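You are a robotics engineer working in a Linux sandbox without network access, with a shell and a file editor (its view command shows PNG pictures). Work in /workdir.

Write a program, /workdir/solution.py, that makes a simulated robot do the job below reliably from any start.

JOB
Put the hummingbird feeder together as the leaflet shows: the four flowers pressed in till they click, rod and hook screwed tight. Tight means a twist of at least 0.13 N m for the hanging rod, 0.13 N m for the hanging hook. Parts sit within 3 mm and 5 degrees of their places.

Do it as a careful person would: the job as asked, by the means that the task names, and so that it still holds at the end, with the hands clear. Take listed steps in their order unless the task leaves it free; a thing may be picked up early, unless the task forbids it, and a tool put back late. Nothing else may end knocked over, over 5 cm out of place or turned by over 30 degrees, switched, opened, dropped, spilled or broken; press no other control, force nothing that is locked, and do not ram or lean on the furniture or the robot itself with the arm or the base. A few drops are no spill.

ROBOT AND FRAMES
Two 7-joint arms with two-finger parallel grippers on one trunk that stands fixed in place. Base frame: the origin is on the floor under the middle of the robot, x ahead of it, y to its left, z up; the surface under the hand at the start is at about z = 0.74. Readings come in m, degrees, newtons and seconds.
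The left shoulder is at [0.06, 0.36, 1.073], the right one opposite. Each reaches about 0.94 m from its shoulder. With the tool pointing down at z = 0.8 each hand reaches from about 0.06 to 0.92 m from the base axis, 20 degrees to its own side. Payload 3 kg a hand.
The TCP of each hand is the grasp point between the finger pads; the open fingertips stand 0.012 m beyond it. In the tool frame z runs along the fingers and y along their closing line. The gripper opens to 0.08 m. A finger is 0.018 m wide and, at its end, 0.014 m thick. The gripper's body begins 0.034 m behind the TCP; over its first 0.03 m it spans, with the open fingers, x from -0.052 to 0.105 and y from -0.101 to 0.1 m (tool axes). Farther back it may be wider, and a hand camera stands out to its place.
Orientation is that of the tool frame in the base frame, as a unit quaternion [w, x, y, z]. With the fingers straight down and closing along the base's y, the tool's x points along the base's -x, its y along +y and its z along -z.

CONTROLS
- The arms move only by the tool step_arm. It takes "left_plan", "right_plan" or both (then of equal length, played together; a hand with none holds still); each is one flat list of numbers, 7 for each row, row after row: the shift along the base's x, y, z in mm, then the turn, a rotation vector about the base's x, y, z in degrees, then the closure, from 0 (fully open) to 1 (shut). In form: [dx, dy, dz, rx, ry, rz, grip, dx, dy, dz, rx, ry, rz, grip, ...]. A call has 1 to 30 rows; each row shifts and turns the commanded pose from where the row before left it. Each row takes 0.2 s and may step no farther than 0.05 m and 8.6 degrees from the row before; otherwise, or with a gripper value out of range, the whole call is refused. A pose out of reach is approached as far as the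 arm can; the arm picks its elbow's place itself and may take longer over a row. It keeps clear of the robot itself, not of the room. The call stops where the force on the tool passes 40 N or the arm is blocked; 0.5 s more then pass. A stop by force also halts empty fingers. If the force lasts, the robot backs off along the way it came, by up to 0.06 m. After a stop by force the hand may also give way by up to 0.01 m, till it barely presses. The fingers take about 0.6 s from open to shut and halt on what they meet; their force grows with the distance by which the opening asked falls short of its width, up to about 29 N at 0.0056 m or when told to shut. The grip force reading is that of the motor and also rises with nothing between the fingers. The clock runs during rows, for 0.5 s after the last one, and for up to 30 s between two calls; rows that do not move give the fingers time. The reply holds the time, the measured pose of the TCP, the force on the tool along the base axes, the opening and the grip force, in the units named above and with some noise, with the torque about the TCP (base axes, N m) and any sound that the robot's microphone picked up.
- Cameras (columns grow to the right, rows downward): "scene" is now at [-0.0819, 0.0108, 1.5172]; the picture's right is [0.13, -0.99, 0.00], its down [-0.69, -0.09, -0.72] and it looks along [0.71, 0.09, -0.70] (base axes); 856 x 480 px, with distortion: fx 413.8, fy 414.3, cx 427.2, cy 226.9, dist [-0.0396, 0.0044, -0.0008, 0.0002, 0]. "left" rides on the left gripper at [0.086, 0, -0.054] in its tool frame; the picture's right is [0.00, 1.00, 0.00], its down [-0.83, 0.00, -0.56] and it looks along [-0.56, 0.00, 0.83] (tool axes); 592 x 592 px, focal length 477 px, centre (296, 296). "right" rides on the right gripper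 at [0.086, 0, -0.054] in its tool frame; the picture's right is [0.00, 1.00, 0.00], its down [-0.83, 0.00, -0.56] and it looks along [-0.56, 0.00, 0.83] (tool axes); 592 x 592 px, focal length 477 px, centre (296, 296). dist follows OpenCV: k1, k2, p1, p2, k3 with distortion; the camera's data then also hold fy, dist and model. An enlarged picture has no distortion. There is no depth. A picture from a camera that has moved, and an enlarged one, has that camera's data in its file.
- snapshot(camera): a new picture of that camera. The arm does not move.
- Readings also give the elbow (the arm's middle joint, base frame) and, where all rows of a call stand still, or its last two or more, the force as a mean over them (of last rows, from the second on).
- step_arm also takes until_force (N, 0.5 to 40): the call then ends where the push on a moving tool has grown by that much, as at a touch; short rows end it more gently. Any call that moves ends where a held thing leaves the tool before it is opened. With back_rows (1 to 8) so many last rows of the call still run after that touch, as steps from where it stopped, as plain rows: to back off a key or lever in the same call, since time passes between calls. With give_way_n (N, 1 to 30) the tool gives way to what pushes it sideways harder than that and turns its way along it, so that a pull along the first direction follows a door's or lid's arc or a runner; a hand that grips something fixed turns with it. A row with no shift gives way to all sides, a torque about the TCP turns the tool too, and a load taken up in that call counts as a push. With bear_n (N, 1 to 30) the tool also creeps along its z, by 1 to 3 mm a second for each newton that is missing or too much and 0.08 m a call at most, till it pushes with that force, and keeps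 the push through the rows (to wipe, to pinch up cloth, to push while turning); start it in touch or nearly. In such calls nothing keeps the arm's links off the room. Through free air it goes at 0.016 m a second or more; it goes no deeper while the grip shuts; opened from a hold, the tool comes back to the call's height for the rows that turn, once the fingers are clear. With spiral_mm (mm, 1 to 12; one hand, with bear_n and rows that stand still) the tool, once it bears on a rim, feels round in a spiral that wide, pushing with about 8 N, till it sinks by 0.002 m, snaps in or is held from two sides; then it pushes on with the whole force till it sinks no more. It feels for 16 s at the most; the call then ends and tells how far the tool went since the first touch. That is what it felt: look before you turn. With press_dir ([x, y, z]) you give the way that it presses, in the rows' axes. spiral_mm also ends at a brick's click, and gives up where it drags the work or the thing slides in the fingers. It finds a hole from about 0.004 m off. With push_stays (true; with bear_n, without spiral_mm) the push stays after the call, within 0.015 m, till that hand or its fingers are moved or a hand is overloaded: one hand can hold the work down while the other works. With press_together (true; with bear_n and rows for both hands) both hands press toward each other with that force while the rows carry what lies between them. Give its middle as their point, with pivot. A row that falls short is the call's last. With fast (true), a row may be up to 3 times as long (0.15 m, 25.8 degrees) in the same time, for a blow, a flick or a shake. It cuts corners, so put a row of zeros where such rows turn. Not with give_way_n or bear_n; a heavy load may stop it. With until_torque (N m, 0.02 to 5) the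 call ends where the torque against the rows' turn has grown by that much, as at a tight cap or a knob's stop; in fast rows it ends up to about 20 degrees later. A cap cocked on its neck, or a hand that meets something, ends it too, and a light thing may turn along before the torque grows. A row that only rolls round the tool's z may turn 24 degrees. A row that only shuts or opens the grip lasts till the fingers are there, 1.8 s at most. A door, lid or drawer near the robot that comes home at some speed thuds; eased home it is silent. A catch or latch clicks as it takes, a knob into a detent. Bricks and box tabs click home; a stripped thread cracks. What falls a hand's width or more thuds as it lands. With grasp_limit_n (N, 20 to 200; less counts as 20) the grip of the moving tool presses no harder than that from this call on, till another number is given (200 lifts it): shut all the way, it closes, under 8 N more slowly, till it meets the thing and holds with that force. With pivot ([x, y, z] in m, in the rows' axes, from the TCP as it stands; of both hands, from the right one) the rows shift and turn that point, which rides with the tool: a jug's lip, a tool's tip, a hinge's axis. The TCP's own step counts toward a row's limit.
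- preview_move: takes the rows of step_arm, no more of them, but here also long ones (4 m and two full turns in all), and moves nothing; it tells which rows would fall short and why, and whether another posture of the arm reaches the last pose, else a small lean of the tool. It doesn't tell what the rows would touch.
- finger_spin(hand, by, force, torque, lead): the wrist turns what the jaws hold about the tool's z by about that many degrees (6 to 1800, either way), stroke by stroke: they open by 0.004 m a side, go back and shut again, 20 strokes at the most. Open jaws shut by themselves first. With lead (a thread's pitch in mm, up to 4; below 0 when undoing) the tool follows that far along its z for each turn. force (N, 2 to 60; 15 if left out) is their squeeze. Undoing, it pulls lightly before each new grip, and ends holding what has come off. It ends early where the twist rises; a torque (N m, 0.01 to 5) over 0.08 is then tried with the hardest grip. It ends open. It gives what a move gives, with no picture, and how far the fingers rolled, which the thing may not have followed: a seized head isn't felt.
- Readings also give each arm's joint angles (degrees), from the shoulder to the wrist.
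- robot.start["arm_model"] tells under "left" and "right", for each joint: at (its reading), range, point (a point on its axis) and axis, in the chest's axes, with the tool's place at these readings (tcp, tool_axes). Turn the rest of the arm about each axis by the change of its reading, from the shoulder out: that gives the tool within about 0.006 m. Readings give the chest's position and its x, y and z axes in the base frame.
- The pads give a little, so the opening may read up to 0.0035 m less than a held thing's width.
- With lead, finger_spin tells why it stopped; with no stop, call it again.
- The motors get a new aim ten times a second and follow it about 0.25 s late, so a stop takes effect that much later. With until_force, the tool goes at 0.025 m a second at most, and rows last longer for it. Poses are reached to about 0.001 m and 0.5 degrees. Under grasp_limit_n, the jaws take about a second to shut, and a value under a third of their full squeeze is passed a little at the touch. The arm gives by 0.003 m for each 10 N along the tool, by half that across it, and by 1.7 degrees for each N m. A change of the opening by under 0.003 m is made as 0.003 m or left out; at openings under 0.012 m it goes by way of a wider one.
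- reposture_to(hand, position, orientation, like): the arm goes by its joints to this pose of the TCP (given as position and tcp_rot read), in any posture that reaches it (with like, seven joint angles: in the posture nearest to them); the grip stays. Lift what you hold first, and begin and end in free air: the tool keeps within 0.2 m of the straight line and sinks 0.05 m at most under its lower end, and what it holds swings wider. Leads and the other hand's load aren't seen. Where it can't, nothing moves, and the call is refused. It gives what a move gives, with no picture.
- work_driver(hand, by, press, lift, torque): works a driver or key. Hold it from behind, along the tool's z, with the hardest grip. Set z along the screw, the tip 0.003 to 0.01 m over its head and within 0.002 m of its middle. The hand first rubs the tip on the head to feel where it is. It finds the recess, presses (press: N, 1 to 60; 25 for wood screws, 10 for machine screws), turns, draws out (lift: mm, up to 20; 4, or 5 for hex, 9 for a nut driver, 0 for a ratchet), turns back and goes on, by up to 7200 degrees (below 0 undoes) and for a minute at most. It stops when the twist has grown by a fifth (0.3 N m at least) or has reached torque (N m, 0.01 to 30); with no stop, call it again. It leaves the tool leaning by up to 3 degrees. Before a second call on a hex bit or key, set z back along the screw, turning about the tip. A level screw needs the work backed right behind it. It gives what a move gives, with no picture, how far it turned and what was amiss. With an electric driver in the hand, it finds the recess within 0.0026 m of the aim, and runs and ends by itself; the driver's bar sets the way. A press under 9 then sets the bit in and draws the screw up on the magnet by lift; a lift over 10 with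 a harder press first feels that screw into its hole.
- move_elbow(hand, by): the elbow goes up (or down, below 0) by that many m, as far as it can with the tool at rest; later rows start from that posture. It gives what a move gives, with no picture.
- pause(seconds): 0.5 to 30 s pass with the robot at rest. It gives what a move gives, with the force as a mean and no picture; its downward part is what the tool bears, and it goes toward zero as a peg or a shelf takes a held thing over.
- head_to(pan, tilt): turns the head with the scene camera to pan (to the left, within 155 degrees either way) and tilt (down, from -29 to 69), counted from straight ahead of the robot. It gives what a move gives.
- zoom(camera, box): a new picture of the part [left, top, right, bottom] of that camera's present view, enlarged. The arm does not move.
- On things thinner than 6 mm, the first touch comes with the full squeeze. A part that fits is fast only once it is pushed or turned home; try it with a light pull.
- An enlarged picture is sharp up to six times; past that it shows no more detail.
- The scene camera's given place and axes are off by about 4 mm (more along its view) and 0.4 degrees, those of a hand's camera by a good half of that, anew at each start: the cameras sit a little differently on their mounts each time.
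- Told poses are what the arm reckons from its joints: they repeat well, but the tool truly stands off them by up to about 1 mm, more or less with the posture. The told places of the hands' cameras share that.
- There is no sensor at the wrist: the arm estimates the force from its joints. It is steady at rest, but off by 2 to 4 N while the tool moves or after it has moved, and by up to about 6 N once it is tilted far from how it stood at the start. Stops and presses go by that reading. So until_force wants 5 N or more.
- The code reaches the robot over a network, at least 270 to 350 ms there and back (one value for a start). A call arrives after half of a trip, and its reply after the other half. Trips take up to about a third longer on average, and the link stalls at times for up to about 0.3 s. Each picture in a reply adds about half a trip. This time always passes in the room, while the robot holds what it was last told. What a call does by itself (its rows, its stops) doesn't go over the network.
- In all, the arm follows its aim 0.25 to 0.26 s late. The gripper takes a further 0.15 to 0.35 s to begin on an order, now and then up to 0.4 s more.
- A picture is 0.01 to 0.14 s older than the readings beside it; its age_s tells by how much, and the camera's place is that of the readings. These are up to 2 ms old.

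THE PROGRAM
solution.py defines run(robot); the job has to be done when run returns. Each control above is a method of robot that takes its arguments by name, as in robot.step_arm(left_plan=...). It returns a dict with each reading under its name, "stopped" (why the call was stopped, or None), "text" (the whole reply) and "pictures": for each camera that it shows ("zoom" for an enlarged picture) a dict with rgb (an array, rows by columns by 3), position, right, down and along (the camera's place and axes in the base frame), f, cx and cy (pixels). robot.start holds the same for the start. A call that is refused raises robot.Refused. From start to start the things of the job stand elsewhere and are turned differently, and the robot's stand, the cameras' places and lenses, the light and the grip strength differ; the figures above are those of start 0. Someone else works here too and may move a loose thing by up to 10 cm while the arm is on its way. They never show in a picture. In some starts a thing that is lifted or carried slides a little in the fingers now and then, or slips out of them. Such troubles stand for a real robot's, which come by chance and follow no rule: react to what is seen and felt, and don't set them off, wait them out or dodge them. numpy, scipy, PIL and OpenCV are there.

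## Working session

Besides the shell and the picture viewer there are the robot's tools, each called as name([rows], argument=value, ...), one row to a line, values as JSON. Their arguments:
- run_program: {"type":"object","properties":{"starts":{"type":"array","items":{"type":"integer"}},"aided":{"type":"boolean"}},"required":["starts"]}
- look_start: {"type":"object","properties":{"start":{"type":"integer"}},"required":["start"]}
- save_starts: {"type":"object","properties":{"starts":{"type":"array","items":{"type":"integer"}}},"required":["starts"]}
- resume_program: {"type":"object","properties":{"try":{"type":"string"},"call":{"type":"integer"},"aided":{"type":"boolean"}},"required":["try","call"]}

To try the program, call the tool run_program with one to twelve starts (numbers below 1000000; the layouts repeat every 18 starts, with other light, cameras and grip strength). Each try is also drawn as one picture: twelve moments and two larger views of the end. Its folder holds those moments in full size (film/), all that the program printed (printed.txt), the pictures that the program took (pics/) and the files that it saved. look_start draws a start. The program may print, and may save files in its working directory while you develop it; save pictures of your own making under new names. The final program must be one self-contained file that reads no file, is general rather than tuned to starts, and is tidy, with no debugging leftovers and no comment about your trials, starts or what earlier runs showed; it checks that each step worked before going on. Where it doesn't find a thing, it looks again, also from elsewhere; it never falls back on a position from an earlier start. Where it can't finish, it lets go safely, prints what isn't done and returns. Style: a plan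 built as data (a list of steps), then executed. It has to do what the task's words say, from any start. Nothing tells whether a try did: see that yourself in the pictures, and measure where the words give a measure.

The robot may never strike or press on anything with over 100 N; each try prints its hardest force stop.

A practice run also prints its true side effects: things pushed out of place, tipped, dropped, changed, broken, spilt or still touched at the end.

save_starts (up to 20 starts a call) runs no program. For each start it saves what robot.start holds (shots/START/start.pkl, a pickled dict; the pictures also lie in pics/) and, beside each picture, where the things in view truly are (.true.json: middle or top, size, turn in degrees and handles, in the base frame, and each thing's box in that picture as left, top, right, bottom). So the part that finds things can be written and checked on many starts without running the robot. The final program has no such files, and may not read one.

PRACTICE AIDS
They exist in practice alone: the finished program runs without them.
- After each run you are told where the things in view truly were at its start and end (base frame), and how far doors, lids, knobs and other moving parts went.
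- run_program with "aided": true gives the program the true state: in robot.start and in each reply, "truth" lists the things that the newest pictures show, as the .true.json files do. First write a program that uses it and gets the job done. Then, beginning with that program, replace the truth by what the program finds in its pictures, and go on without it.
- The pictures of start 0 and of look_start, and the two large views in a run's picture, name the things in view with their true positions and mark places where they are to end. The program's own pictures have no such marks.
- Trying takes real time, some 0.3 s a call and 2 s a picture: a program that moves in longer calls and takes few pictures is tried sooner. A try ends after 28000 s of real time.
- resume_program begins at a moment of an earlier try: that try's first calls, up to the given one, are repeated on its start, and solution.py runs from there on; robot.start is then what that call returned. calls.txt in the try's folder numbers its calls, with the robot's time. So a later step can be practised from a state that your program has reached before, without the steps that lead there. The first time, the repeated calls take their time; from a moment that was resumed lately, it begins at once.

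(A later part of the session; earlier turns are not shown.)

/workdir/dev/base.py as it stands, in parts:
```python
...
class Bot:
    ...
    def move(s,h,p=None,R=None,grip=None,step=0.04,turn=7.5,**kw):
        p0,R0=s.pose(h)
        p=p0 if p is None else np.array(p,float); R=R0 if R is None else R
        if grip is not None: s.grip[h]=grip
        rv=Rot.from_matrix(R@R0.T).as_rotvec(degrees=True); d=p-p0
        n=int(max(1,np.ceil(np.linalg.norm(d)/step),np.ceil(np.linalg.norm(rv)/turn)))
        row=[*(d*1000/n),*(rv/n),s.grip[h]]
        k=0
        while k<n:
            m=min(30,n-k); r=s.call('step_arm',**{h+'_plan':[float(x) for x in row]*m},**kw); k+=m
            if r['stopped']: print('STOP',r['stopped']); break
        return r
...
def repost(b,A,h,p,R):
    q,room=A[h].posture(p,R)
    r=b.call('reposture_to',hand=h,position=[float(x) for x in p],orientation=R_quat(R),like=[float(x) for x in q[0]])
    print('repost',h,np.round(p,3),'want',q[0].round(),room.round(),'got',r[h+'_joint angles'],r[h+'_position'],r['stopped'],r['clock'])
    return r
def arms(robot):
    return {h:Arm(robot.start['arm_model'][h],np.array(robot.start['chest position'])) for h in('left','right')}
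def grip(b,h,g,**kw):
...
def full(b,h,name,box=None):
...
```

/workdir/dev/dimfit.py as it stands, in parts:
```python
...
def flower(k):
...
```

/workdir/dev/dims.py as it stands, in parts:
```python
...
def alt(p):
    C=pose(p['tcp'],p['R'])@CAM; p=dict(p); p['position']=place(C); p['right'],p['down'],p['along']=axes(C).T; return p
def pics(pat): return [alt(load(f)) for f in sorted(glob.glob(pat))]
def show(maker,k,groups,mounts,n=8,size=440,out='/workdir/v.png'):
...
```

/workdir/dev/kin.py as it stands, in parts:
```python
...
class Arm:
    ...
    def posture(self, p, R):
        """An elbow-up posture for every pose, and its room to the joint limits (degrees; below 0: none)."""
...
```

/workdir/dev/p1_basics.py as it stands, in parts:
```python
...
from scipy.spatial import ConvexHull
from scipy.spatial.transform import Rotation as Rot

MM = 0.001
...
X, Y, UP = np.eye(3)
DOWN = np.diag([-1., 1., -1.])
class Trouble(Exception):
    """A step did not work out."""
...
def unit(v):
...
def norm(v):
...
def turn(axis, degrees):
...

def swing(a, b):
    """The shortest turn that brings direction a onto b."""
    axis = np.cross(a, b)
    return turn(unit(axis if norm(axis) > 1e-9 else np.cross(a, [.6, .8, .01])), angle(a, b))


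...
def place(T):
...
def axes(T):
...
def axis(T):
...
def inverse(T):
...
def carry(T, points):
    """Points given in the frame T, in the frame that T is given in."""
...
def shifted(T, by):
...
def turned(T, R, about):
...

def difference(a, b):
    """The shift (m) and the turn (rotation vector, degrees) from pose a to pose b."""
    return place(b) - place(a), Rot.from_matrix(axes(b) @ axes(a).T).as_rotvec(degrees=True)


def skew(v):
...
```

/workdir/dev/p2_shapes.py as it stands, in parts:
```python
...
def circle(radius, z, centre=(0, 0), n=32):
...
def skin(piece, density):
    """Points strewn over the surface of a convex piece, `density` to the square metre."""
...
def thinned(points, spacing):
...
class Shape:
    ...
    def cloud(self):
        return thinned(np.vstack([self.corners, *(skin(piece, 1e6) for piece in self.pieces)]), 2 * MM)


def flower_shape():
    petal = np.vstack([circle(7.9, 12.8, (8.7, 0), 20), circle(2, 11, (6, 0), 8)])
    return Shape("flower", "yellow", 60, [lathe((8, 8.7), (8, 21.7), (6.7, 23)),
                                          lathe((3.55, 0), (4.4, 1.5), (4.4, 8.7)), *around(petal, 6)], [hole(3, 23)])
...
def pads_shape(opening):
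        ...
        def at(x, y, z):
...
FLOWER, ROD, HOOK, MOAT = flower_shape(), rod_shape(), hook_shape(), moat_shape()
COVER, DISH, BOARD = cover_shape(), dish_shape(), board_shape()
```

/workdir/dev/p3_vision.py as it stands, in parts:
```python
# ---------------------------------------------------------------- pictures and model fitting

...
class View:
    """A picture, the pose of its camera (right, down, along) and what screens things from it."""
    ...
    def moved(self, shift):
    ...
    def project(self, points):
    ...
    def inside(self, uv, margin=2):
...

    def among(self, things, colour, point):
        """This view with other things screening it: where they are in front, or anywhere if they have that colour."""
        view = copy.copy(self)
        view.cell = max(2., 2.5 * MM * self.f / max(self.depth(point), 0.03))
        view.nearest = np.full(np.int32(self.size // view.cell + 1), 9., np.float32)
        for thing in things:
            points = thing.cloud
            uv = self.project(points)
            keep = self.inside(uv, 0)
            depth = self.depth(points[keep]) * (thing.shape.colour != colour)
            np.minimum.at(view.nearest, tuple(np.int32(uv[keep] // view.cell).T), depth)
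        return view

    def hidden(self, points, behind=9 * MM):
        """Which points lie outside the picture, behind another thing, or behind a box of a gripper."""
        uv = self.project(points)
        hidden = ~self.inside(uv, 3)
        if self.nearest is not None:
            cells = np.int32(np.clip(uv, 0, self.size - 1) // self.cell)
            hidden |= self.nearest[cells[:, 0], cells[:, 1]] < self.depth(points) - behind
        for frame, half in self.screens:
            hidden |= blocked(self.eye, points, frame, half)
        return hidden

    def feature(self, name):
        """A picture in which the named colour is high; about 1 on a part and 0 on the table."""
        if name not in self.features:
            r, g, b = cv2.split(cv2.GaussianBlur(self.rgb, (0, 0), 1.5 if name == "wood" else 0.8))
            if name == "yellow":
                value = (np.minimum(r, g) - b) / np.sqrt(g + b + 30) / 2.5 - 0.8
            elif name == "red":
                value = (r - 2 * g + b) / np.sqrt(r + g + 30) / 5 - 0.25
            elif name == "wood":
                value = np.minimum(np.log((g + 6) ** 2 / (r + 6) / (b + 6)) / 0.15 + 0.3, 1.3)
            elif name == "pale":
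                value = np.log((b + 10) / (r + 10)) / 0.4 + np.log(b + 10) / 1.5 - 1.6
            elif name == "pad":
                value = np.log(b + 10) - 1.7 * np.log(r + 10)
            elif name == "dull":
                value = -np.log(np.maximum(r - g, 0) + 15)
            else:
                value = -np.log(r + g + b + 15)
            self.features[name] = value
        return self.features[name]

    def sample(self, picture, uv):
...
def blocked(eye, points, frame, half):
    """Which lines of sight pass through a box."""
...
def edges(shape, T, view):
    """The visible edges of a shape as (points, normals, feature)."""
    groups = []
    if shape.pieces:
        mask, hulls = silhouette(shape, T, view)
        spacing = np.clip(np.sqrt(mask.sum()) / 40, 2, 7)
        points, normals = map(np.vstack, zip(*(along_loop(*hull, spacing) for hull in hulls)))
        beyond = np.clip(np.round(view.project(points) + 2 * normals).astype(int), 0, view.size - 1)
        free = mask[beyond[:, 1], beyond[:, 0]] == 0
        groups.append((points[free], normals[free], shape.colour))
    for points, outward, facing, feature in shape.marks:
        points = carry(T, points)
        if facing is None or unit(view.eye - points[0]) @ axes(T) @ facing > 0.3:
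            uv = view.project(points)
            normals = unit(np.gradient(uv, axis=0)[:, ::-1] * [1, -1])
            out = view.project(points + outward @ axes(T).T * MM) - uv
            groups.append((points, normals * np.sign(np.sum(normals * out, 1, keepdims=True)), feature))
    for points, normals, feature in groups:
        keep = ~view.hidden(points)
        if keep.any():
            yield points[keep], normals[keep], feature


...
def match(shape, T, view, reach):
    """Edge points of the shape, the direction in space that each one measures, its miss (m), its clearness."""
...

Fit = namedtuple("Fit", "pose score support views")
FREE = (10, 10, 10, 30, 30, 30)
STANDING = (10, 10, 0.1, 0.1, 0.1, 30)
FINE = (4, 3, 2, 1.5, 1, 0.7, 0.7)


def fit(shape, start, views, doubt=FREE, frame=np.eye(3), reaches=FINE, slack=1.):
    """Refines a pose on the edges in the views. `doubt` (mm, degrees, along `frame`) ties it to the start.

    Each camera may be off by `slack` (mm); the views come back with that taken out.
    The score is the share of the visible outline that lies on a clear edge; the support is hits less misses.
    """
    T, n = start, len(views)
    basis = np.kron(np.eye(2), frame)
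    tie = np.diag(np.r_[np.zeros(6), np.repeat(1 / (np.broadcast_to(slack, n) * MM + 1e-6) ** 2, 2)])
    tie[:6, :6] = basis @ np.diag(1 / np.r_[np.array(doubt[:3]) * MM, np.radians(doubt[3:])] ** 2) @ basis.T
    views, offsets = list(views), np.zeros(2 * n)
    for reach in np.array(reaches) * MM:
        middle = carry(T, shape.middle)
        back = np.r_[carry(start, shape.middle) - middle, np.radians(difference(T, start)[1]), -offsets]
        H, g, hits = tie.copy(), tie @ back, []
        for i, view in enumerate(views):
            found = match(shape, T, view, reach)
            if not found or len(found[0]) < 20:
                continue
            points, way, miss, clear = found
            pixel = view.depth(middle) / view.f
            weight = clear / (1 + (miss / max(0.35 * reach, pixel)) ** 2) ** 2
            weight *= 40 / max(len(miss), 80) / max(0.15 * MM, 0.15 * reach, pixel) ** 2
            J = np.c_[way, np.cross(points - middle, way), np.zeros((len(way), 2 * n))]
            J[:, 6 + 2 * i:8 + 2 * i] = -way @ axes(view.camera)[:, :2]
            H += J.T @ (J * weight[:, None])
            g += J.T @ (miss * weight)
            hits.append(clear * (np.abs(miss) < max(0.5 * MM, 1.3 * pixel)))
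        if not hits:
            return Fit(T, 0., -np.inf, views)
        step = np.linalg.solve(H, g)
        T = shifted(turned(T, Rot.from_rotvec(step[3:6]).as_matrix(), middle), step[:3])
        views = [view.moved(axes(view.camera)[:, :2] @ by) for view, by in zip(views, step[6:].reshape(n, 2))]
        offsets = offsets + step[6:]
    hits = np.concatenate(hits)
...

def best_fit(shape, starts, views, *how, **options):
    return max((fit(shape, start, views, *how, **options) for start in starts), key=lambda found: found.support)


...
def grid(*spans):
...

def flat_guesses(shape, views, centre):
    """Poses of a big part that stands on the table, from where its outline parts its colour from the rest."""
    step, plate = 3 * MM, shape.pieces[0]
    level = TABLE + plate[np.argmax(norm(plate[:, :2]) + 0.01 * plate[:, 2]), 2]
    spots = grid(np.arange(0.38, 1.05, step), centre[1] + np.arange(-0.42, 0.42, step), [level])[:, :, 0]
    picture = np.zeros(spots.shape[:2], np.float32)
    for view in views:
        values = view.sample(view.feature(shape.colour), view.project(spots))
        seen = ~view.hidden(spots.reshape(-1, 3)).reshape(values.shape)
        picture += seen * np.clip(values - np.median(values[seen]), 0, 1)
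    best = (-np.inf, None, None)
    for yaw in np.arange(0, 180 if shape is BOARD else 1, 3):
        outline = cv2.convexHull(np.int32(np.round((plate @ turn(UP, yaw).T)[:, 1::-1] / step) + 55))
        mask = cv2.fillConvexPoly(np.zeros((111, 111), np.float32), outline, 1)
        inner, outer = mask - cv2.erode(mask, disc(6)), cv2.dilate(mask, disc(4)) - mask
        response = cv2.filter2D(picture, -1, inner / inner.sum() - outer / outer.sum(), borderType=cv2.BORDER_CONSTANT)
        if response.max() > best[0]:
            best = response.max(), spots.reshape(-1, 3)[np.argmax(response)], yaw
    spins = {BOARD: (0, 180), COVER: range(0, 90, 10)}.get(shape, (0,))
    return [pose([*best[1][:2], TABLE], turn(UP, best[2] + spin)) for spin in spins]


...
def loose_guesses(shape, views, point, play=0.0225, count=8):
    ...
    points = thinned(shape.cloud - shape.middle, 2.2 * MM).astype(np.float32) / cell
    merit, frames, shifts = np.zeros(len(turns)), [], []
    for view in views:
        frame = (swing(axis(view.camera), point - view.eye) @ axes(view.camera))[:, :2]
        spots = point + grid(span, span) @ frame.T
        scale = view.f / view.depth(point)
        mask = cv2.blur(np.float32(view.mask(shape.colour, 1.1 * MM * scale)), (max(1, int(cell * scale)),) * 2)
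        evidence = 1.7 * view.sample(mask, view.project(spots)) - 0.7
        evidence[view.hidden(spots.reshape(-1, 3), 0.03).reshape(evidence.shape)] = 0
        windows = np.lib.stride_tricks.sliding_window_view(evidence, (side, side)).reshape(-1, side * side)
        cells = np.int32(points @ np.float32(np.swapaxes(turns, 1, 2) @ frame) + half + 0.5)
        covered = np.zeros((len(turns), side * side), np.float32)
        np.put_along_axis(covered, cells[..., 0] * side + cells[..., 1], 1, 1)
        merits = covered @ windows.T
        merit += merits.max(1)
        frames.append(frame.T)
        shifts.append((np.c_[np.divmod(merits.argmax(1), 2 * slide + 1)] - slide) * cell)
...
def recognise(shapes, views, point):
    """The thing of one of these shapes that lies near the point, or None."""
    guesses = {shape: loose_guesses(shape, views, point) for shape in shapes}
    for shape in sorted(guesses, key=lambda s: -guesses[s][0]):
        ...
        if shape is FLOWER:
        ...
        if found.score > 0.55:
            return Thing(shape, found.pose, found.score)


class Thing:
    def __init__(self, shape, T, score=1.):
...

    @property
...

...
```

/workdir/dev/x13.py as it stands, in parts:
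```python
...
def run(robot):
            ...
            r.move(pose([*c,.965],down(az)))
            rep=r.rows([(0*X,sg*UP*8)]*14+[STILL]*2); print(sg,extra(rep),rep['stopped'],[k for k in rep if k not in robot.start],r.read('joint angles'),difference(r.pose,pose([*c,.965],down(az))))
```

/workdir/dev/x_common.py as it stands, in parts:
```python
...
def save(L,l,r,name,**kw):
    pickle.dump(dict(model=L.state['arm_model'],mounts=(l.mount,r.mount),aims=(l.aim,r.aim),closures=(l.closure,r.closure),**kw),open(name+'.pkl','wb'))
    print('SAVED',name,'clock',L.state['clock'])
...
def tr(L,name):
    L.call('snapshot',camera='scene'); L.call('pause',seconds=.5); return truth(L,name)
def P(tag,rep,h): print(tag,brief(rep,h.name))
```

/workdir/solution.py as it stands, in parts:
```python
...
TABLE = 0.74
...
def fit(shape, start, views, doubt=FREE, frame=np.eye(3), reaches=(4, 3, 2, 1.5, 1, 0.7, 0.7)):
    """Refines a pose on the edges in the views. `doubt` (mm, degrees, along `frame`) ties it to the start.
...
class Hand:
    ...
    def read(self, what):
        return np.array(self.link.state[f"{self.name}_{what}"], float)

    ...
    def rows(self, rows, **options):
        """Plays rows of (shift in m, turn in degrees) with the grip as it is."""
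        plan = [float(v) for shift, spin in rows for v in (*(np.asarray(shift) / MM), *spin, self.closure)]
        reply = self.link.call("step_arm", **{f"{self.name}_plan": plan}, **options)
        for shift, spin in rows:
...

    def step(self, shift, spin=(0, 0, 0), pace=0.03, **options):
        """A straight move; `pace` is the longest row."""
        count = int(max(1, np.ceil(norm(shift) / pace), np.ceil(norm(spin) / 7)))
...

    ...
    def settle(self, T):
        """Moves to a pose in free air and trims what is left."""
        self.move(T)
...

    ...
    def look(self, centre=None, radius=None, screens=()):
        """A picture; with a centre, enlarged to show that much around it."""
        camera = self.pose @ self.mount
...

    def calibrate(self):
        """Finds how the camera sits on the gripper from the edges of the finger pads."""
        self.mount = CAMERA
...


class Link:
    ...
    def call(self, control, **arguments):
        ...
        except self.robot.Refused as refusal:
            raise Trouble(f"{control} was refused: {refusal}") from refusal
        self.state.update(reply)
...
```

```bash
cd /workdir; mkdir -p dev/old; cp dev/p4_arm.py dev/p5_hand.py dev/old/
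cat > dev/p4_arm.py <<'E'
# ---------------------------------------------------------------- arms

class Arm:
    """Kinematics of one arm, for whole batches of postures (degrees)."""
    EASY = np.array([0., 15., 0., 110., 0., 65., -45.])

    def __init__(self, model, chest):
        self.at = np.array(model["at"], float)
        self.low, self.high = np.array(model["range"], float).T
        self.points = np.array(model["point"], float) + chest
        self.ways = unit(np.array(model["axis"], float))
        self.tool = pose(model["tcp"] + chest, Rot.from_matrix(np.transpose(model["tool_axes"])).as_matrix())

    def forward(self, q):
        """The tool's poses, and a point and the axis of every joint."""
        angles = np.radians(np.atleast_2d(q) - self.at)
        n = len(angles)
        R, t = np.tile(np.eye(3), (n, 1, 1)), np.zeros((n, 3))
        points, ways = np.zeros((n, 7, 3)), np.zeros((n, 7, 3))
        for j in range(7):
            points[:, j], ways[:, j] = R @ self.points[j] + t, R @ self.ways[j]
            k, a = skew(self.ways[j]), angles[:, j, None, None]
            R = R @ (np.eye(3) + np.sin(a) * k + (1 - np.cos(a)) * (k @ k))
            t = points[:, j] - R @ self.points[j]
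        return pose(t, R) @ self.tool, points, ways

    def solve(self, goals, seed, rounds=45):
        """Postures near the seeds that reach the goals, and their room to the joint limits (degrees; below 0: none)."""
        goals = np.reshape(goals, (-1, 4, 4))
        q = np.array(np.broadcast_to(seed, (len(goals), 7)), float)
        weight = np.array([1, 1, 1, .3, .3, .3])
        for rest in range(rounds, -1, -1):
            tool, points, ways = self.forward(q)
            shift, spin = difference(tool, goals)
            error = np.hstack([shift, np.radians(spin)]) * weight
            J = np.swapaxes(np.concatenate([np.cross(ways, place(tool)[:, None] - points), ways], 2) * weight, 1, 2)
            Jt = np.swapaxes(J, 1, 2)
            back = Jt @ np.linalg.inv(J @ Jt + 2e-4 * np.eye(6))
            step = np.degrees(back @ error[..., None])[..., 0]
            if rest > 8:
                wish = (self.EASY - q) * [.02, 0, .08, 0, .05, 0, 0] + 0.5 * (np.clip(q, self.low + 25, self.high - 25) - q)
                step += wish - (back @ (J @ wish[..., None]))[..., 0]
            step *= np.minimum(1, 15 / (np.abs(step).max(1, keepdims=True) + 1e-9))
            q = np.clip(q + step, self.low + 1, self.high - 1)
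        room = np.minimum(np.minimum(q - self.low, self.high - q).min(1), np.minimum(q[:, 3] - 25, q[:, 5] - 8))
        return q, np.where(norm(error) < 1.5 * MM, room, -1.)

    def postures(self, goals):
        """An elbow-up posture for every goal, and its room."""
        goals = np.reshape(goals, (-1, 4, 4))
        best, room = np.tile(self.EASY, (len(goals), 1)), np.full(len(goals), -1.)
        for roll in (-45., -150., 60.):
            todo = np.flatnonzero(room < 20)
            if len(todo):
                q, new = self.solve(goals[todo], np.r_[self.EASY[:6], roll])
                better = new > room[todo]
                best[todo[better]], room[todo[better]] = q[better], new[better]
        return best, room

    def balls(self, q):
        """For every posture, balls (centre, radius) that cover upper arm, elbow, forearm and wrist."""
        _, p, way = self.forward(q)
        forearm = way[:, 4] * np.sign(np.sum(way[:, 4] * (p[:, 3] - p[:, 5]), 1, keepdims=True))
        parts = [*((p[:, 0] + share * (p[:, 2] - p[:, 0]), .07) for share in (.4, .7, 1)),
                 *((p[:, 5] + forearm * length, .075) for length in (.08, .15, .22, .29, .36)),
                 *((p[:, 3] + way[:, 3] * side, .065) for side in (-.06, .06)),
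                 *((p[:, 5] + way[:, 5] * side, .058) for side in (-.07, 0, .07))]
        return np.stack([balls(centres, radius) for centres, radius in parts], 1)


def balls(centres, radius):
    return np.c_[centres, np.full(len(centres), radius)]


def box(x, y, z):
    """Centre and half size of a box given by its spans in mm."""
    spans = np.array([x, y, z], float) * MM
    return spans.mean(1), np.abs(spans[:, 1] - spans[:, 0]) / 2


def box_around(points):
    return box(*np.c_[points.min(0), points.max(0)] / MM)


def gripper_boxes(opening, shut=None):
    """The gripper in its tool frame: pads, shanks, body, camera, wrist; with `shut`, all that it sweeps in closing so far."""
    inner, outer = np.array([opening if shut is None else shut, opening]) / MM / 2
    return [*(box((-9, 9), (s * inner, s * (outer + 14)), (-6, 12)) for s in (-1, 1)),
            *(box((-11, 11), (s * (inner + 7), s * (outer + 26)), (-34, -6)) for s in (-1, 1)),
            box((-23, 23), (-103, 103), (-60, -34)), box((-33, 33), (-105, 105), (-110, -55)),
            box((-53, -25), (-19, 19), (-86, -45)), box((70, 110), (-17, 17), (-84, -44)),
            box((25, 80), (-8, 8), (-105, -68)), box((-48, 48), (-48, 48), (-250, -100)),
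            box((-48, 48), (-95, 95), (-160, -105))]


def box_points(boxes, spacing=1.):
    """Points on the faces of boxes; at the widest spacing, their corners."""
    found = []
    for centre, half in boxes:
        shares = grid(*(np.linspace(-1, 1, int(2 * h / spacing) + 2) for h in half)).reshape(-1, 3)
        found.append(centre + half * shares[np.abs(shares).max(1) == 1])
    return np.vstack(found)


def box_gaps(poses, boxes, obstacles):
    """For every pose of a tool, the least distance from its boxes to any of the balls."""
    gaps = np.ones(len(poses))
    radii = np.float32(obstacles[:, 3])
    for first in range(0, len(poses) if len(obstacles) else 0, 40):
        batch = slice(first, first + 40)
        local = np.float32(np.moveaxis(carry(inverse(poses[batch]), obstacles[:, :3]), -1, 0), order="C")
        nearest = np.inf
        for centre, half in boxes:
            squares = sum(np.maximum(np.abs(along - float(c)) - float(h), 0) ** 2 for along, c, h in zip(local, centre, half))
            nearest = np.minimum(nearest, squares)
        gaps[batch] = (np.sqrt(nearest) - radii).min(1)
    return gaps


def ball_gaps(sets, obstacles):
    """For every set of balls, its least distance to the obstacles."""
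    return np.array([(cdist(own[:, :3], obstacles[:, :3]) - own[:, 3:] - obstacles[:, 3]).min() for own in sets])


E
cat > dev/p5_hand.py <<'E'
# ---------------------------------------------------------------- hands

CAMERA = pose([0.086, 0, -0.054], turn(Y, -34.15) @ turn(UP, 90))
FOCAL, PIXELS = 476.7, 592
WIDE = 0.08
STILL = (np.zeros(3), np.zeros(3))


def tool(azimuth, tilt=0.):
    """The tool pointing down with its camera toward an azimuth, then tilted so that the camera rises."""
    return turn(UP, np.add(azimuth, 180)) @ turn(Y, tilt) @ DOWN


def backed(T, by):
    return shifted(T, -axis(T) * by)


class Link:
    """The robot, its latest readings and what it has heard."""

    def __init__(self, robot):
        self.robot, self.state, self.heard = robot, dict(robot.start), ""

    def call(self, control, **arguments):
        try:
            reply = getattr(self.robot, control)(**arguments)
        except self.robot.Refused as refusal:
            raise Trouble(f"{control} was refused: {refusal}") from refusal
        self.state.update(reply)
        self.heard += "".join(line for line in reply["text"].splitlines() if "heard" in line)
        return reply


class Hand:
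    """One arm with its gripper, its camera and the thing that it holds."""

    def __init__(self, link, name):
        self.link, self.name, self.side = link, name, 1 if name == "left" else -1
        self.arm = Arm(link.state["arm_model"][name], np.array(link.state["chest position"]))
        self.mount, self.balance = CAMERA, 1.
        self.closure = 1 - min(self.opening, WIDE) / WIDE
        self.load = self.hold = self.seat = None

    def read(self, what):
        return np.array(self.link.state[f"{self.name}_{what}"], float)

    @property
    def pose(self):
        w, *xyz = self.read("tcp_rot")
        return pose(self.read("position"), Rot.from_quat([*xyz, w]).as_matrix())

    @property
    def joints(self):
        return self.read("joint angles")

    @property
    def opening(self):
        return float(self.read("opening"))

    @property
    def azimuth(self):
        return heading(axes(self.pose) @ X)

    def boxes(self, opening=None):
        """The gripper and its load, in the tool frame."""
        load = [box_around(carry(self.seat, self.load.shape.corners))] if self.load else []
        return gripper_boxes(self.opening if opening is None else opening) + load

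    def balls(self, T=None, q=None):
        """The whole arm as an obstacle, as it stands or in another pose and posture."""
        T, q = (self.pose, self.joints) if T is None else (T, q)
        return np.vstack([self.arm.balls(q)[0], balls(carry(T, box_points(self.boxes(), 0.018)), 4 * MM)])

    def screens(self):
        return [(self.pose @ pose(centre), half + 0.5 * MM) for centre, half in gripper_boxes(self.opening)]

    def follow(self, reply):
        """Keeps the load's pose up to date, and notices its loss."""
        if self.load:
            if self.opening < self.hold.least or "left the tool" in str(reply["stopped"]):
                lost, self.load = self.load, None
                raise Trouble(f"the {lost.shape.name} slipped out of the {self.name} hand")
            self.load.pose = self.pose @ self.seat
        return reply

    def rows(self, rows, **options):
        """Plays rows of (shift in m, turn in degrees) with the grip as it is."""
        for first in range(0, len(rows), 30):
            plan = [float(v) for shift, spin in rows[first:first + 30] for v in (*(shift / MM), *spin, self.closure)]
            reply = self.follow(self.link.call("step_arm", **{f"{self.name}_plan": plan}, **options))
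            if reply["stopped"]:
                break
        return reply

    def step(self, shift, spin=(0, 0, 0), pace=0.025, **options):
        """A straight move; `pace` is the longest row."""
        count = int(max(1, np.ceil(norm(shift) / pace), np.ceil(norm(spin) / 7)))
        return self.rows([(np.divide(shift, count), np.divide(spin, count))] * count + [STILL] * 2, **options)

    def move(self, T, **options):
        return self.step(*difference(self.pose, T), **options)

    def settle(self, T):
        """Moves to a pose in free air and trims what is left."""
        for _ in range(2):
            shift, spin = difference(self.pose, T)
            if (norm(shift) > 0.3 * MM or norm(spin) > 0.5) and self.step(shift, spin)["stopped"]:
                raise Trouble(f"the {self.name} hand met something on its way")

    def roll(self, degrees, about=None, **options):
        """Turns about the vertical (below 0: clockwise from above), through the TCP or through a point."""
        count = int(np.ceil(abs(degrees) / (23 if about is None else 8))) or 1
        arm = 0 * X if about is None else place(self.pose) - about
        shifts = np.diff(turn(UP, np.linspace(0, degrees, count + 1)) @ arm, axis=0)
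        way = UP if about is not None else -axis(self.pose)
        return self.rows([(shift, way * degrees / count) for shift in shifts] + [STILL], **options)

    def repose(self, T, q):
        x, y, z, w = Rot.from_matrix(axes(T)).as_quat()
        reply = self.follow(self.link.call("reposture_to", hand=self.name, position=place(T).tolist(),
                                           orientation=[float(v) for v in (w, x, y, z)], like=[float(v) for v in q]))
        if reply["stopped"]:
            raise Trouble(f"the {self.name} arm was stopped: {reply['stopped']}")

    def jaws(self, opening):
        self.load = None
        closure = float(np.clip(1 - opening / WIDE, 0, 1))
        if closure != self.closure:
            self.closure = closure
            self.rows([STILL])

    def take(self, thing, hold):
        """Shuts the jaws on a thing, which they bring to their middle."""
        self.jaws(0)
        if not hold.least < self.opening < hold.width + 3 * MM:
            raise Trouble(f"the {self.name} hand shut to {self.opening / MM:.1f} mm on the {thing.shape.name}")
        seat = inverse(self.pose) @ thing.pose
        self.load, self.hold = thing, hold
        self.seat = shifted(seat, -Y * carry(seat, UP * hold.level)[1])

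    def look(self, centre=None, radius=None):
        """A picture; with a centre, enlarged to show that much around it."""
        camera = self.pose @ self.mount
        if centre is None:
            picture = self.link.call("snapshot", camera=self.name)["pictures"][self.name]
        else:
            local = carry(inverse(camera), centre)
            half = np.clip(FOCAL * radius * norm(local) / local[2] ** 2, 50, PIXELS / 2)
            middle = np.clip(PIXELS / 2 + FOCAL * local[:2] / local[2], half, PIXELS - half)
            corners = [int(round(v)) for v in (*(middle - half), *(middle + half))]
            picture = self.link.call("zoom", camera=self.name, box=corners)["pictures"]["zoom"]
        return View(picture, camera, self.screens()[:4], self.balance)

    def calibrate(self):
        """Finds how the camera sits on the gripper from the edges of the finger pads."""
        view, pads = self.look(), pads_shape(self.opening)
        view.screens = []
        starts = [shifted(self.pose, axes(view.camera) @ way * 4 * MM) for way in (0 * X, X, -X, Y, -Y)]
        best = max((fit(pads, T, [view], (5, 5, 5, .15, .15, .2)) for T in starts), key=lambda found: found.score)
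        if best.score > 0.6:
            self.mount = inverse(best.pose) @ view.camera
        return best.score > 0.6

    def balance_colours(self):
        """Takes the camera's colour cast from a picture that the table fills."""
        self.balance = 1.
        picture = cv2.blur(self.look().rgb[:400], (5, 5)) + 1
        self.balance = TABLE_HUE / np.median((picture / picture[..., 1:2]).reshape(-1, 3), 0)

    def twist(self):
        """The torque about the vertical, as a mean of many readings."""
        return np.mean([self.link.call("pause", seconds=0.5)[f"{self.name}_wrist_torque"][2] for _ in range(12)])


E
python3 - <<'E'
import re
p='/workdir/dev/p1_basics.py'; s=open(p).read()
s=s.replace("from scipy.spatial.transform import","from scipy.spatial.distance import cdist\nfrom scipy.spatial.transform import")
s=s.replace("Rot.from_matrix(axes(b) @ axes(a).T).as_rotvec(degrees=True)","Rot.from_matrix(axes(b) @ np.swapaxes(axes(a), -1, -2)).as_rotvec(degrees=True)")
s=s.replace('''def swing(a, b):''','''def heading(v):
    return np.degrees(np.arctan2(v[..., 1], v[..., 0]))


def wrapped(degrees, period=360):
    return (degrees + period / 2) % period - period / 2


def swing(a, b):''')
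s=s.replace('''def difference(a, b):''','''def upright(T):
    return pose(place(T), swing(axis(T), UP) @ axes(T))


def difference(a, b):''')
open(p,'w').write(s)
E
python3 - <<'E'
import pickle,numpy as np
S=pickle.load(open('/workdir/shots/0/start.pkl','rb'))
print([k for k in S]); print(S['text'][:300]); print(S['arm_model']['left'])
E
grep -h "heard" -r runs/*/printed.txt | cut -c1-400 | head -5; grep -h "left the tool" -r runs/*/printed.txt | cut -c1-500 | head -3
```

```text
['stopped', 'text', 'clock', 'left_position', 'left_tcp_rot', 'left_force', 'left_wrist_torque', 'left_opening', 'left_finger_force', 'left_joint angles', 'left_elbow', 'right_position', 'right_tcp_rot', 'right_force', 'right_wrist_torque', 'right_opening', 'right_finger_force', 'right_joint angles', 'right_elbow', 'chest position', 'chest axes', 'head pan, tilt', 'pictures', 'arm_model']
clock: 0.0
left_position: [0.5553, 0.1262, 0.9888]
left_tcp_rot: [0.0, -0.001, 1.0, 0.0]
left_force: [-0.1, 0.1, 0.1]
left_wrist_torque: [-0.01, 0.01, 0.01]
left_opening: 0.08
left_finger_force: 0.0
left_joint angles: [20.4, 5.5, 4.9, 124.5, -0.6, 49.9, 25.8]
left_elbow: [0.163, 0.314, 1.3798]
right
{'at': [20.44, 5.53, 4.91, 124.53, -0.6, 49.92, 25.8], 'range': [[-164.0, 164.0], [-99.0, 99.0], [-164.0, 164.0], [6.0, 174.0], [-164.0, 164.0], [-33.0, 179.0], [-209.0, 119.0]], 'point': [[0.06, 0.36, 0.0], [0.06, 0.36, 0.0], [0.0885, 0.3494, 0.3145], [0.1627, 0.3142, 0.3066], [0.4758, 0.1644, 0.1227], [0.4758, 0.1644, 0.1227], [0.5551, 0.1261, 0.0158]], 'axis': [[0.0, 0.0, -1.0], [0.3492, 0.937, 0.0], [-0.0903, 0.0337, -0.9953], [0.4277, 0.9039, -0.0082], [-0.6897, 0.3323, 0.6433], [0.4338, 0.901, -0.0002], [-0.0005, 0.0005, 1.0]], 'slides': [False, False, False, False, False, False, False], 'tcp': [0.5552, 0.1261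, -0.0842], 'tool_axes': [[-1.0, -0.0016, -0.0005], [-0.0016, 1.0, -0.0005], [0.0005, -0.0005, -1.0]]}
lift clock: 45.2 | position: [0.6563, 0.334, 0.8515] | force: [-0.1, 0.4, -2.4] | wrist_torque: [-0.16, 0.33, -0.03] | opening: 0.0 | finger_force: 32.9 | heard: thud | stopped in row 5 (left hand): the held thing left the tool; the commanded pose is now the measured one
tip -0.0083 clock: 132.3 | position: [0.5688, 0.0702, 0.7962] | force: [-2.2, -3.6, 13.9] | wrist_torque: [-0.02, 0.17, 0.06] | opening: 0.0143 | finger_force: 43.1 | heard: snap
clock: 19.9 | position: [0.7869, 0.1162, 0.8274] | force: [-0.5, -0.1, -1.3] | wrist_torque: [-0.23, 0.27, -0.08] | opening: 0.0 | finger_force: 33.4 | stopped in row 4 (left hand): the held thing left the tool; the commanded pose is now the measured one
lift clock: 45.2 | position: [0.6563, 0.334, 0.8515] | force: [-0.1, 0.4, -2.4] | wrist_torque: [-0.16, 0.33, -0.03] | opening: 0.0 | finger_force: 32.9 | heard: thud | stopped in row 5 (left hand): the held thing left the tool; the commanded pose is now the measured one
```

```bash
cd /workdir; cat > dev/t3.py <<'E'
exec(open('/workdir/dev/dv.py').read())
SH={s.name:s for s in (FLOWER,ROD,HOOK,MOAT,COVER,DISH,BOARD)}
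for s in range(18):
    W=[Thing(SH[n],T) for n,T in load(f'dev/world{s}.pkl')[0]]
    line_=f'{s:2d} dish {place(W[1].pose)[:2].round(2)} cover {place(W[2].pose)[:2].round(2)}'
    for x0 in (.54,.57,.60):
        spots=grid(np.arange(x0,.72,.01),np.arange(0,.22,.01)).reshape(-1,2)
        gap=np.min([cdist(spots,t.cloud[::5,:2]).min(1)-(.06 if t.shape is COVER else .096) for t in W if t.shape is not DISH],0)
        gap-=np.maximum(norm(spots-[.06,-.36])-.76,0)*3
        i=gap.argmax(); line_+=f' | {spots[i]} {gap[i]*1000:.0f}'
    print(line_)
E
python3 dev/t3.py
```

```text
 0 dish [0.77 0.1 ] cover [0.63 0.36] | [0.54 0.13] 93 | [0.57 0.13] 82 | [0.6  0.13] 70
 1 dish [0.79 0.12] cover [0.65 0.33] | [0.54 0.14] 69 | [0.57 0.15] 47 | [0.6  0.15] 36
 2 dish [0.81 0.23] cover [0.79 0.45] | [0.54 0.21] 46 | [0.57 0.2 ] 16 | [0.6  0.17] -26
 3 dish [0.74 0.16] cover [0.76 0.37] | [0.54 0.21] 117 | [0.57 0.2 ] 98 | [0.6  0.17] 61
 4 dish [0.76 0.07] cover [0.66 0.35] | [0.54 0.15] 80 | [0.57 0.15] 66 | [0.6  0.15] 55
 5 dish [0.78 0.18] cover [0.62 0.44] | [0.54 0.19] 105 | [0.57 0.19] 90 | [0.6  0.17] 59
 6 dish [0.77 0.12] cover [0.67 0.37] | [0.54 0.16] 94 | [0.57 0.16] 80 | [0.6  0.16] 68
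 7 dish [0.78 0.17] cover [0.65 0.43] | [0.54 0.19] 107 | [0.57 0.19] 91 | [0.6  0.17] 61
 8 dish [0.76 0.16] cover [0.73 0.36] | [0.54 0.19] 97 | [0.57 0.18] 80 | [0.6  0.17] 58
 9 dish [0.81 0.11] cover [0.67 0.37] | [0.54 0.15] 97 | [0.57 0.15] 85 | [0.6  0.15] 77
10 dish [0.8  0.12] cover [0.65 0.35] | [0.54 0.17] 56 | [0.57 0.17] 39 | [0.6  0.17] 26
11 dish [0.77 0.15] cover [0.64 0.35] | [0.54 0.15] 70 | [0.57 0.15] 55 | [0.6  0.16] 41
12 dish [0.77 0.2 ] cover [0.63 0.45] | [0.54 0.21] 81 | [0.57 0.2 ] 55 | [0.6  0.17] 13
13 dish [0.74 0.14] cover [0.69 0.35] | [0.54 0.18] 73 | [0.57 0.18] 50 | [0.6  0.17] 22
14 dish [0.84 0.18] cover [0.67 0.47] | [0.54 0.21] 88 | [0.57 0.2 ] 60 | [0.6  0.17] 17
15 dish [0.82 0.18] cover [0.67 0.41] | [0.54 0.19] 104 | [0.57 0.19] 88 | [0.6  0.17] 58
16 dish [0.74 0.13] cover [0.69 0.36] | [0.54 0.17] 84 | [0.57 0.17] 66 | [0.6  0.17] 52
17 dish [0.81 0.07] cover [0.68 0.36] | [0.54 0.11] 123 | [0.57 0.11] 109 | [0.6  0.11] 98
```

```bash
cd /workdir; cat > dev/t3.py <<'E'
exec(open('/workdir/dev/dv.py').read())
def near_edge(picture):
    xs=np.arange(0.36,0.6,2*MM)
    local=(grid(xs,np.linspace(-0.15,0.35,60),[TABLE])[:,:,0]-picture["position"])@np.transpose([picture[k] for k in ("right","down","along")])
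    uv=np.float32(picture["f"]*local[...,:2]/local[...,2:]+[picture["cx"],picture["cy"]])
    strip=np.log(cv2.remap(np.float32(picture["rgb"]),uv[...,0],uv[...,1],cv2.INTER_LINEAR)+10)
    ch=np.median(strip[3:]-strip[:-3],1)
    return xs,ch,np.exp(strip)-10
ims=[]
for s in range(18):
    xs,ch,st=near_edge(load(f'shots/{s}/start.pkl')['pictures']['scene'])
    r=ch[:,0]; i=r.argmax(); n=norm(ch); last=np.flatnonzero(n>.15)[-1]
    print(s,xs[i].round(3),r[i].round(2),xs[last].round(3), n[last+4:].max().round(2))
    ims.append(cv2.resize(np.uint8(st[::-1,::-1,::-1]),None,fx=1.4,fy=3))
cv2.imwrite('v.png',np.hstack(ims))
E
python3 dev/t3.py
```

```text
0 0.446 0.88 0.548 0.07
1 0.448 0.97 0.55 0.08
2 0.458 0.88 0.56 0.09
3 0.454 1.05 0.558 0.06
4 0.45 0.93 0.456 0.15
5 0.45 1.15 0.552 0.08
6 0.462 1.11 0.566 0.07
7 0.45 1.07 0.552 0.1
8 0.44 0.96 0.544 0.1
9 0.462 1.09 0.564 0.08
10 0.448 1.03 0.552 0.08
11 0.442 0.86 0.546 0.11
12 0.448 1.09 0.55 0.1
13 0.45 0.99 0.554 0.06
14 0.502 0.81 0.508 0.1
15 0.458 1.08 0.562 0.07
16 0.448 0.94 0.552 0.06
17 0.46 0.98 0.562 0.06
```

View /workdir/v.png

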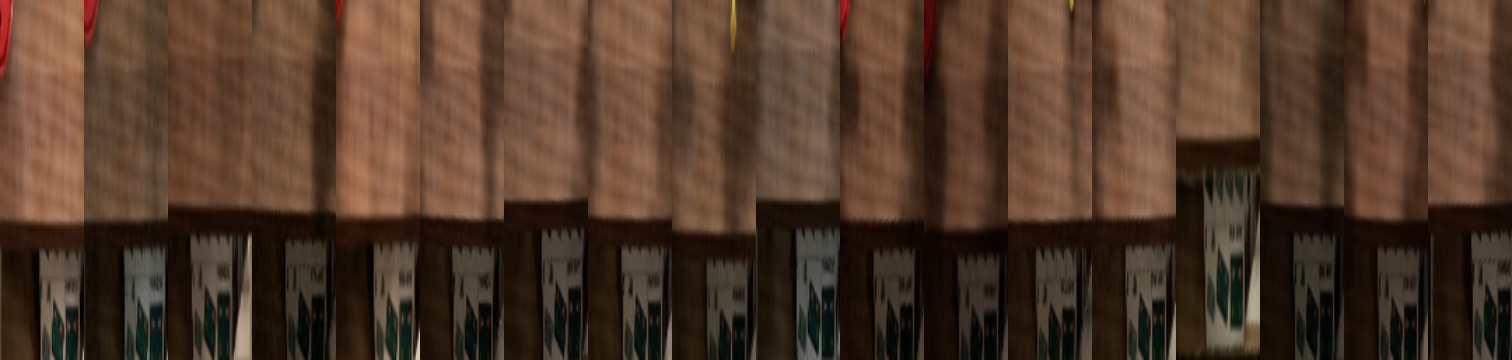

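```bash
cd /workdir; cp dev/p3_vision.py dev/old/; python3 - <<'E'
p='/workdir/dev/p3_vision.py'; s=open(p).read()
a=s.index('    def among(self'); b=s.index('    def feature(self')
s=s[:a]+'''    def among(self, things, colour, point):
        """This view with other things in it: they screen what lies behind them, and blur outlines of their own colour."""
        view = copy.copy(self)
        view.cell = max(2., 2.5 * MM * self.f / max(self.depth(point), 0.03))
        view.nearest = np.full((2, *np.int32(self.size // view.cell + 1)), 9., np.float32)
        for thing in things:
            points = thing.cloud
            uv = self.project(points)
            keep = self.inside(uv, 0)
            cells, depth = tuple(np.int32(uv[keep] // view.cell).T), self.depth(points[keep])
            np.minimum.at(view.nearest[0], cells, depth)
            np.minimum.at(view.nearest[1], cells, depth * (thing.shape.colour != colour))
        return view

    def hidden(self, points, outline=True, behind=9 * MM):
        """Which points lie outside the picture, behind another thing, or behind a box of a gripper."""
        uv = self.project(points)
        hidden = ~self.inside(uv, 3)
        if self.nearest is not None:
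            cells = np.int32(np.clip(uv, 0, self.size - 1) // self.cell)
            hidden |= self.nearest[int(outline), cells[:, 0], cells[:, 1]] < self.depth(points) - behind
        for frame, half in self.screens:
            hidden |= blocked(self.eye, points, frame, half)
        return hidden

'''+s[b:]
s=s.replace("keep = ~view.hidden(points)\n","keep = ~view.hidden(points, feature == shape.colour)\n")
s=s.replace("view.hidden(spots.reshape(-1, 3), 0.03)","view.hidden(spots.reshape(-1, 3), behind=0.03)")
a=s.index('Fit = namedtuple'); b=s.index('def best_fit')
s=s[:a]+'''Fit = namedtuple("Fit", "pose score support views")
FREE = (10, 10, 10, 30, 30, 30)
STANDING = (10, 10, 0.1, 0.1, 0.1, 30)
FINE = (4, 3, 2, 1.5, 1, 0.7, 0.7)
COARSE = (10, 7, 5, 3, 2, 1.5, 1.5)


def fit_together(shapes, starts, view_sets, doubts, reaches=FINE, slack=1.):
    """Refines the poses of shapes on their edges in the same views. A doubt (mm, degrees) ties each to its start.

    Each camera may be off by `slack` (mm); the views come back with that taken out.
    The score is the share of the visible outline that lies on a clear edge; the support is hits less misses.
    """
    poses, own = list(starts), 6 * len(shapes)
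    offsets = np.zeros((len(view_sets[0]), 3))
    spread = np.r_[np.ravel(np.multiply(doubts, [MM] * 3 + [np.radians(1)] * 3)),
                   np.repeat(np.broadcast_to(slack, len(offsets)), 3) * MM]
    for reach in np.array(reaches) * MM:
        middles = [carry(T, shape.middle) for shape, T in zip(shapes, poses)]
        back = [np.r_[carry(start, shape.middle) - middle, np.radians(difference(T, start)[1])]
                for shape, start, T, middle in zip(shapes, starts, poses, middles)]
        H, g, hits = np.diag(spread ** -2), np.r_[np.ravel(back), -offsets.ravel()] / spread ** 2, [[] for _ in shapes]
        for k, i in np.ndindex(len(shapes), len(offsets)):
            view = view_sets[k][i].moved(offsets[i])
            found = match(shapes[k], poses[k], view, reach)
            if not found or len(found[0]) < 20:
                continue
            points, way, miss, clear = found
            pixel = view.depth(middles[k]) / view.f
            weight = clear / (1 + (miss / max(0.35 * reach, pixel)) ** 2) ** 2
            weight *= 40 / max(len(miss), 80) / max(0.15 * MM, 0.15 * reach, pixel) ** 2
            J = np.zeros((len(way), len(g)))
            J[:, 6 * k:6 * k + 6] = np.c_[way, np.cross(points - middles[k], way)]
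            J[:, own + 3 * i:own + 3 * i + 3] = -way
            H += J.T @ (J * weight[:, None])
            g += J.T @ (miss * weight)
            hits[k].extend(clear * (np.abs(miss) < max(0.5 * MM, 1.3 * pixel)))
        step = np.linalg.solve(H, g)
        poses = [shifted(turned(T, Rot.from_rotvec(by[3:]).as_matrix(), middle), by[:3])
                 for T, middle, by in zip(poses, middles, step[:own].reshape(-1, 6))]
        offsets = offsets + step[own:].reshape(-1, 3)
    return [Fit(T, sum(hit) / max(len(hit), 1), 2 * sum(hit) - len(hit) if hit else -np.inf,
                [view.moved(by) for view, by in zip(views, offsets)]) for T, hit, views in zip(poses, hits, view_sets)]


def fit(shape, start, views, doubt=FREE, **options):
    return fit_together([shape], [start], [views], [doubt], **options)[0]


'''+s[b:]
s=s.replace('''def flat_guesses(shape, views, centre):
    """Poses of a big part that stands on the table, from where its outline parts its colour from the rest."""
    step, plate = 3 * MM, shape.pieces[0]
    level = TABLE + plate''','''def flat_guesses(shape, views, centre, floor):
    """Poses of a big part that stands at a known height, from where its outline parts its colour from the rest."""
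    step, plate = 3 * MM, shape.pieces[0]
    level = floor + plate''').replace("return [pose([*best[1][:2], TABLE],","return [pose([*best[1][:2], floor],")
s=s.replace("return Thing(shape, found.pose, found.score)","return Thing(shape, found.pose)")
s=s[:s.index('class Thing:')]+'''def near_edge(picture):
    """The x of the table's near edge: where its lit top begins in the scene camera's picture."""
    xs = np.arange(0.36, 0.6, 2 * MM)
    spots = grid(xs, np.linspace(-0.15, 0.35, 60), [TABLE])[:, :, 0]
    local = (spots - picture["position"]) @ np.transpose([picture[way] for way in ("right", "down", "along")])
    uv = np.float32(picture["f"] * local[..., :2] / local[..., 2:] + [picture["cx"], picture["cy"]])
    red = np.log(cv2.remap(np.float32(picture["rgb"][..., 0]), uv[..., 0], uv[..., 1], cv2.INTER_LINEAR) + 10)
    return xs[np.argmax(np.median(red[3:] - red[:-3], 1)) + 2]


class Thing:
    def __init__(self, shape, T):
        self.shape, self.pose = shape, T

    @property
    def cloud(self):
        return carry(self.pose, self.shape.cloud)

    @property
    def middle(self):
        return carry(self.pose, self.shape.middle)


'''
open(p,'w').write(s)
p='/workdir/dev/p2_shapes.py'; s=open(p).read()
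s=s.replace('''(skin(piece, 1e6) for piece in self.pieces)]), 2 * MM)
''','''(skin(piece, 1e6) for piece in self.pieces)]), 2 * MM)

    @cached_property
    def sparse(self):
        return thinned(self.cloud, 8 * MM)
''')
open(p,'w').write(s)
E
cat > dev/p6_scene.py <<'E'
# ---------------------------------------------------------------- the table and what is on it

PARTS = (DISH, COVER, FLOWER, FLOWER, FLOWER, FLOWER, ROD, MOAT, HOOK)
SURE = 0.45


class Scene:
    """The board, the loose parts, and the parts that have become the feeder."""

    def __init__(self, edge):
        self.board, self.loose, self.feeder = None, [], []
        self.near, self.far = edge, 0.9

    @property
    def things(self):
        return [thing for thing in (self.board, *self.loose, *self.feeder) if thing]

    def besides(self, *things):
        return [thing for thing in self.things if thing not in things]

    def mounted(self, shape):
        return [thing for thing in self.feeder if thing.shape is shape]

    def missing(self, held=()):
        shapes = [BOARD, *PARTS]
        for thing in (*self.things, *held):
            shapes.remove(thing.shape)
        return shapes

    def add(self, thing):
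        if thing.shape is BOARD:
            self.board = thing
        else:
            self.loose.append(thing)
        self.far = max(self.far, thing.cloud[:, 0].max() + 5 * MM)

    def shift_feeder(self, part, T):
        """Slides and turns the whole feeder on the table so that one of its parts gets to a pose."""
        change = upright(pose([*place(T)[:2], place(part.pose)[2]], axes(T))) @ inverse(part.pose)
        for thing in self.feeder:
            thing.pose = change @ thing.pose

    def obstacles(self, focus=None, but=None):
        """The things as balls: coarse ones, and fine ones round a point."""
        found = [balls(np.array([[0, 0, -9.]]), 0)]
        for thing in self.besides(but):
            coarse = carry(thing.pose, thing.shape.sparse)
            if focus is not None:
                fine = thing.cloud
                found.append(balls(fine[norm(fine - focus) < 0.06], 0))
                coarse = coarse[np.abs(norm(coarse - focus) - 0.18) < 0.125]
            found.append(balls(coarse, 2 * MM))
        found = np.vstack(found)
        return found[np.abs(found[:, 2] - TABLE) > 2 * MM]

    def room(self, poses, boxes):
        """How far a tool stays above the table, and short of whatever stands behind the parts."""
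        corners = carry(poses, box_points(boxes))
        height = corners[..., 2] - TABLE
        return np.minimum(height, self.far + 0.2 * height - corners[..., 0] + 0.01).min(-1)

    def free_spots(self, radius, ys, but=None):
        """Spots on the near part of the table, and how far a round thing would stand from all others there."""
        spots = grid(np.arange(self.near + 0.1, 0.7, 0.01), ys, [TABLE]).reshape(-1, 3)
        gaps = [cdist(spots[:, :2], carry(thing.pose, thing.shape.sparse)[:, :2]).min(1) + 0.035 * (thing.shape is COVER)
                for thing in self.besides(but)]
        return spots, np.min(gaps, 0) - radius

    def find_big(self, shape, views, centre, floor=TABLE):
        found = best_fit(shape, flat_guesses(shape, views, centre, floor), views, STANDING, reaches=COARSE, slack=1.5)
        return found.pose if found.score > (0.38 if shape is BOARD else 0.55) else None

    def feeder_spin(self, views):
        """By how much the cover has turned, within a quarter turn, from where its flowers show."""
        cover = self.mounted(COVER)[0]
        spins = np.arange(-45, 45, 0.5)
        rings = np.vstack([circle(radius, 13.5, n=18) for radius in (4, 10, 13, 19, 21)]) * MM
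        signs = np.repeat([1, 1, 1, -1.5, -1.5], 18)
        flowers = [flower for flower in self.mounted(FLOWER)]
        points = np.vstack([place(flower.pose) - place(cover.pose) + rings for flower in flowers])
        spots = place(cover.pose) + points @ np.swapaxes(turn(UP, spins), 1, 2)
        merit = sum(np.clip(view.sample(view.feature("yellow"), view.project(spots)), 0, 0.6) for view in views)
        return spins[np.argmax(merit @ np.tile(signs, len(flowers)))]


E
python3 - <<'E'
exec(open('/workdir/dev/dv.py').read())
print([len(s.cloud) for s in (FLOWER,ROD,HOOK,MOAT,COVER,DISH,BOARD)],[len(s.sparse) for s in (FLOWER,ROD,HOOK,MOAT,COVER,DISH,BOARD)])
E
```

```text
[610, 1274, 765, 2313, 14114, 12252, 27021] [45, 73, 43, 148, 891, 814, 1563]
```

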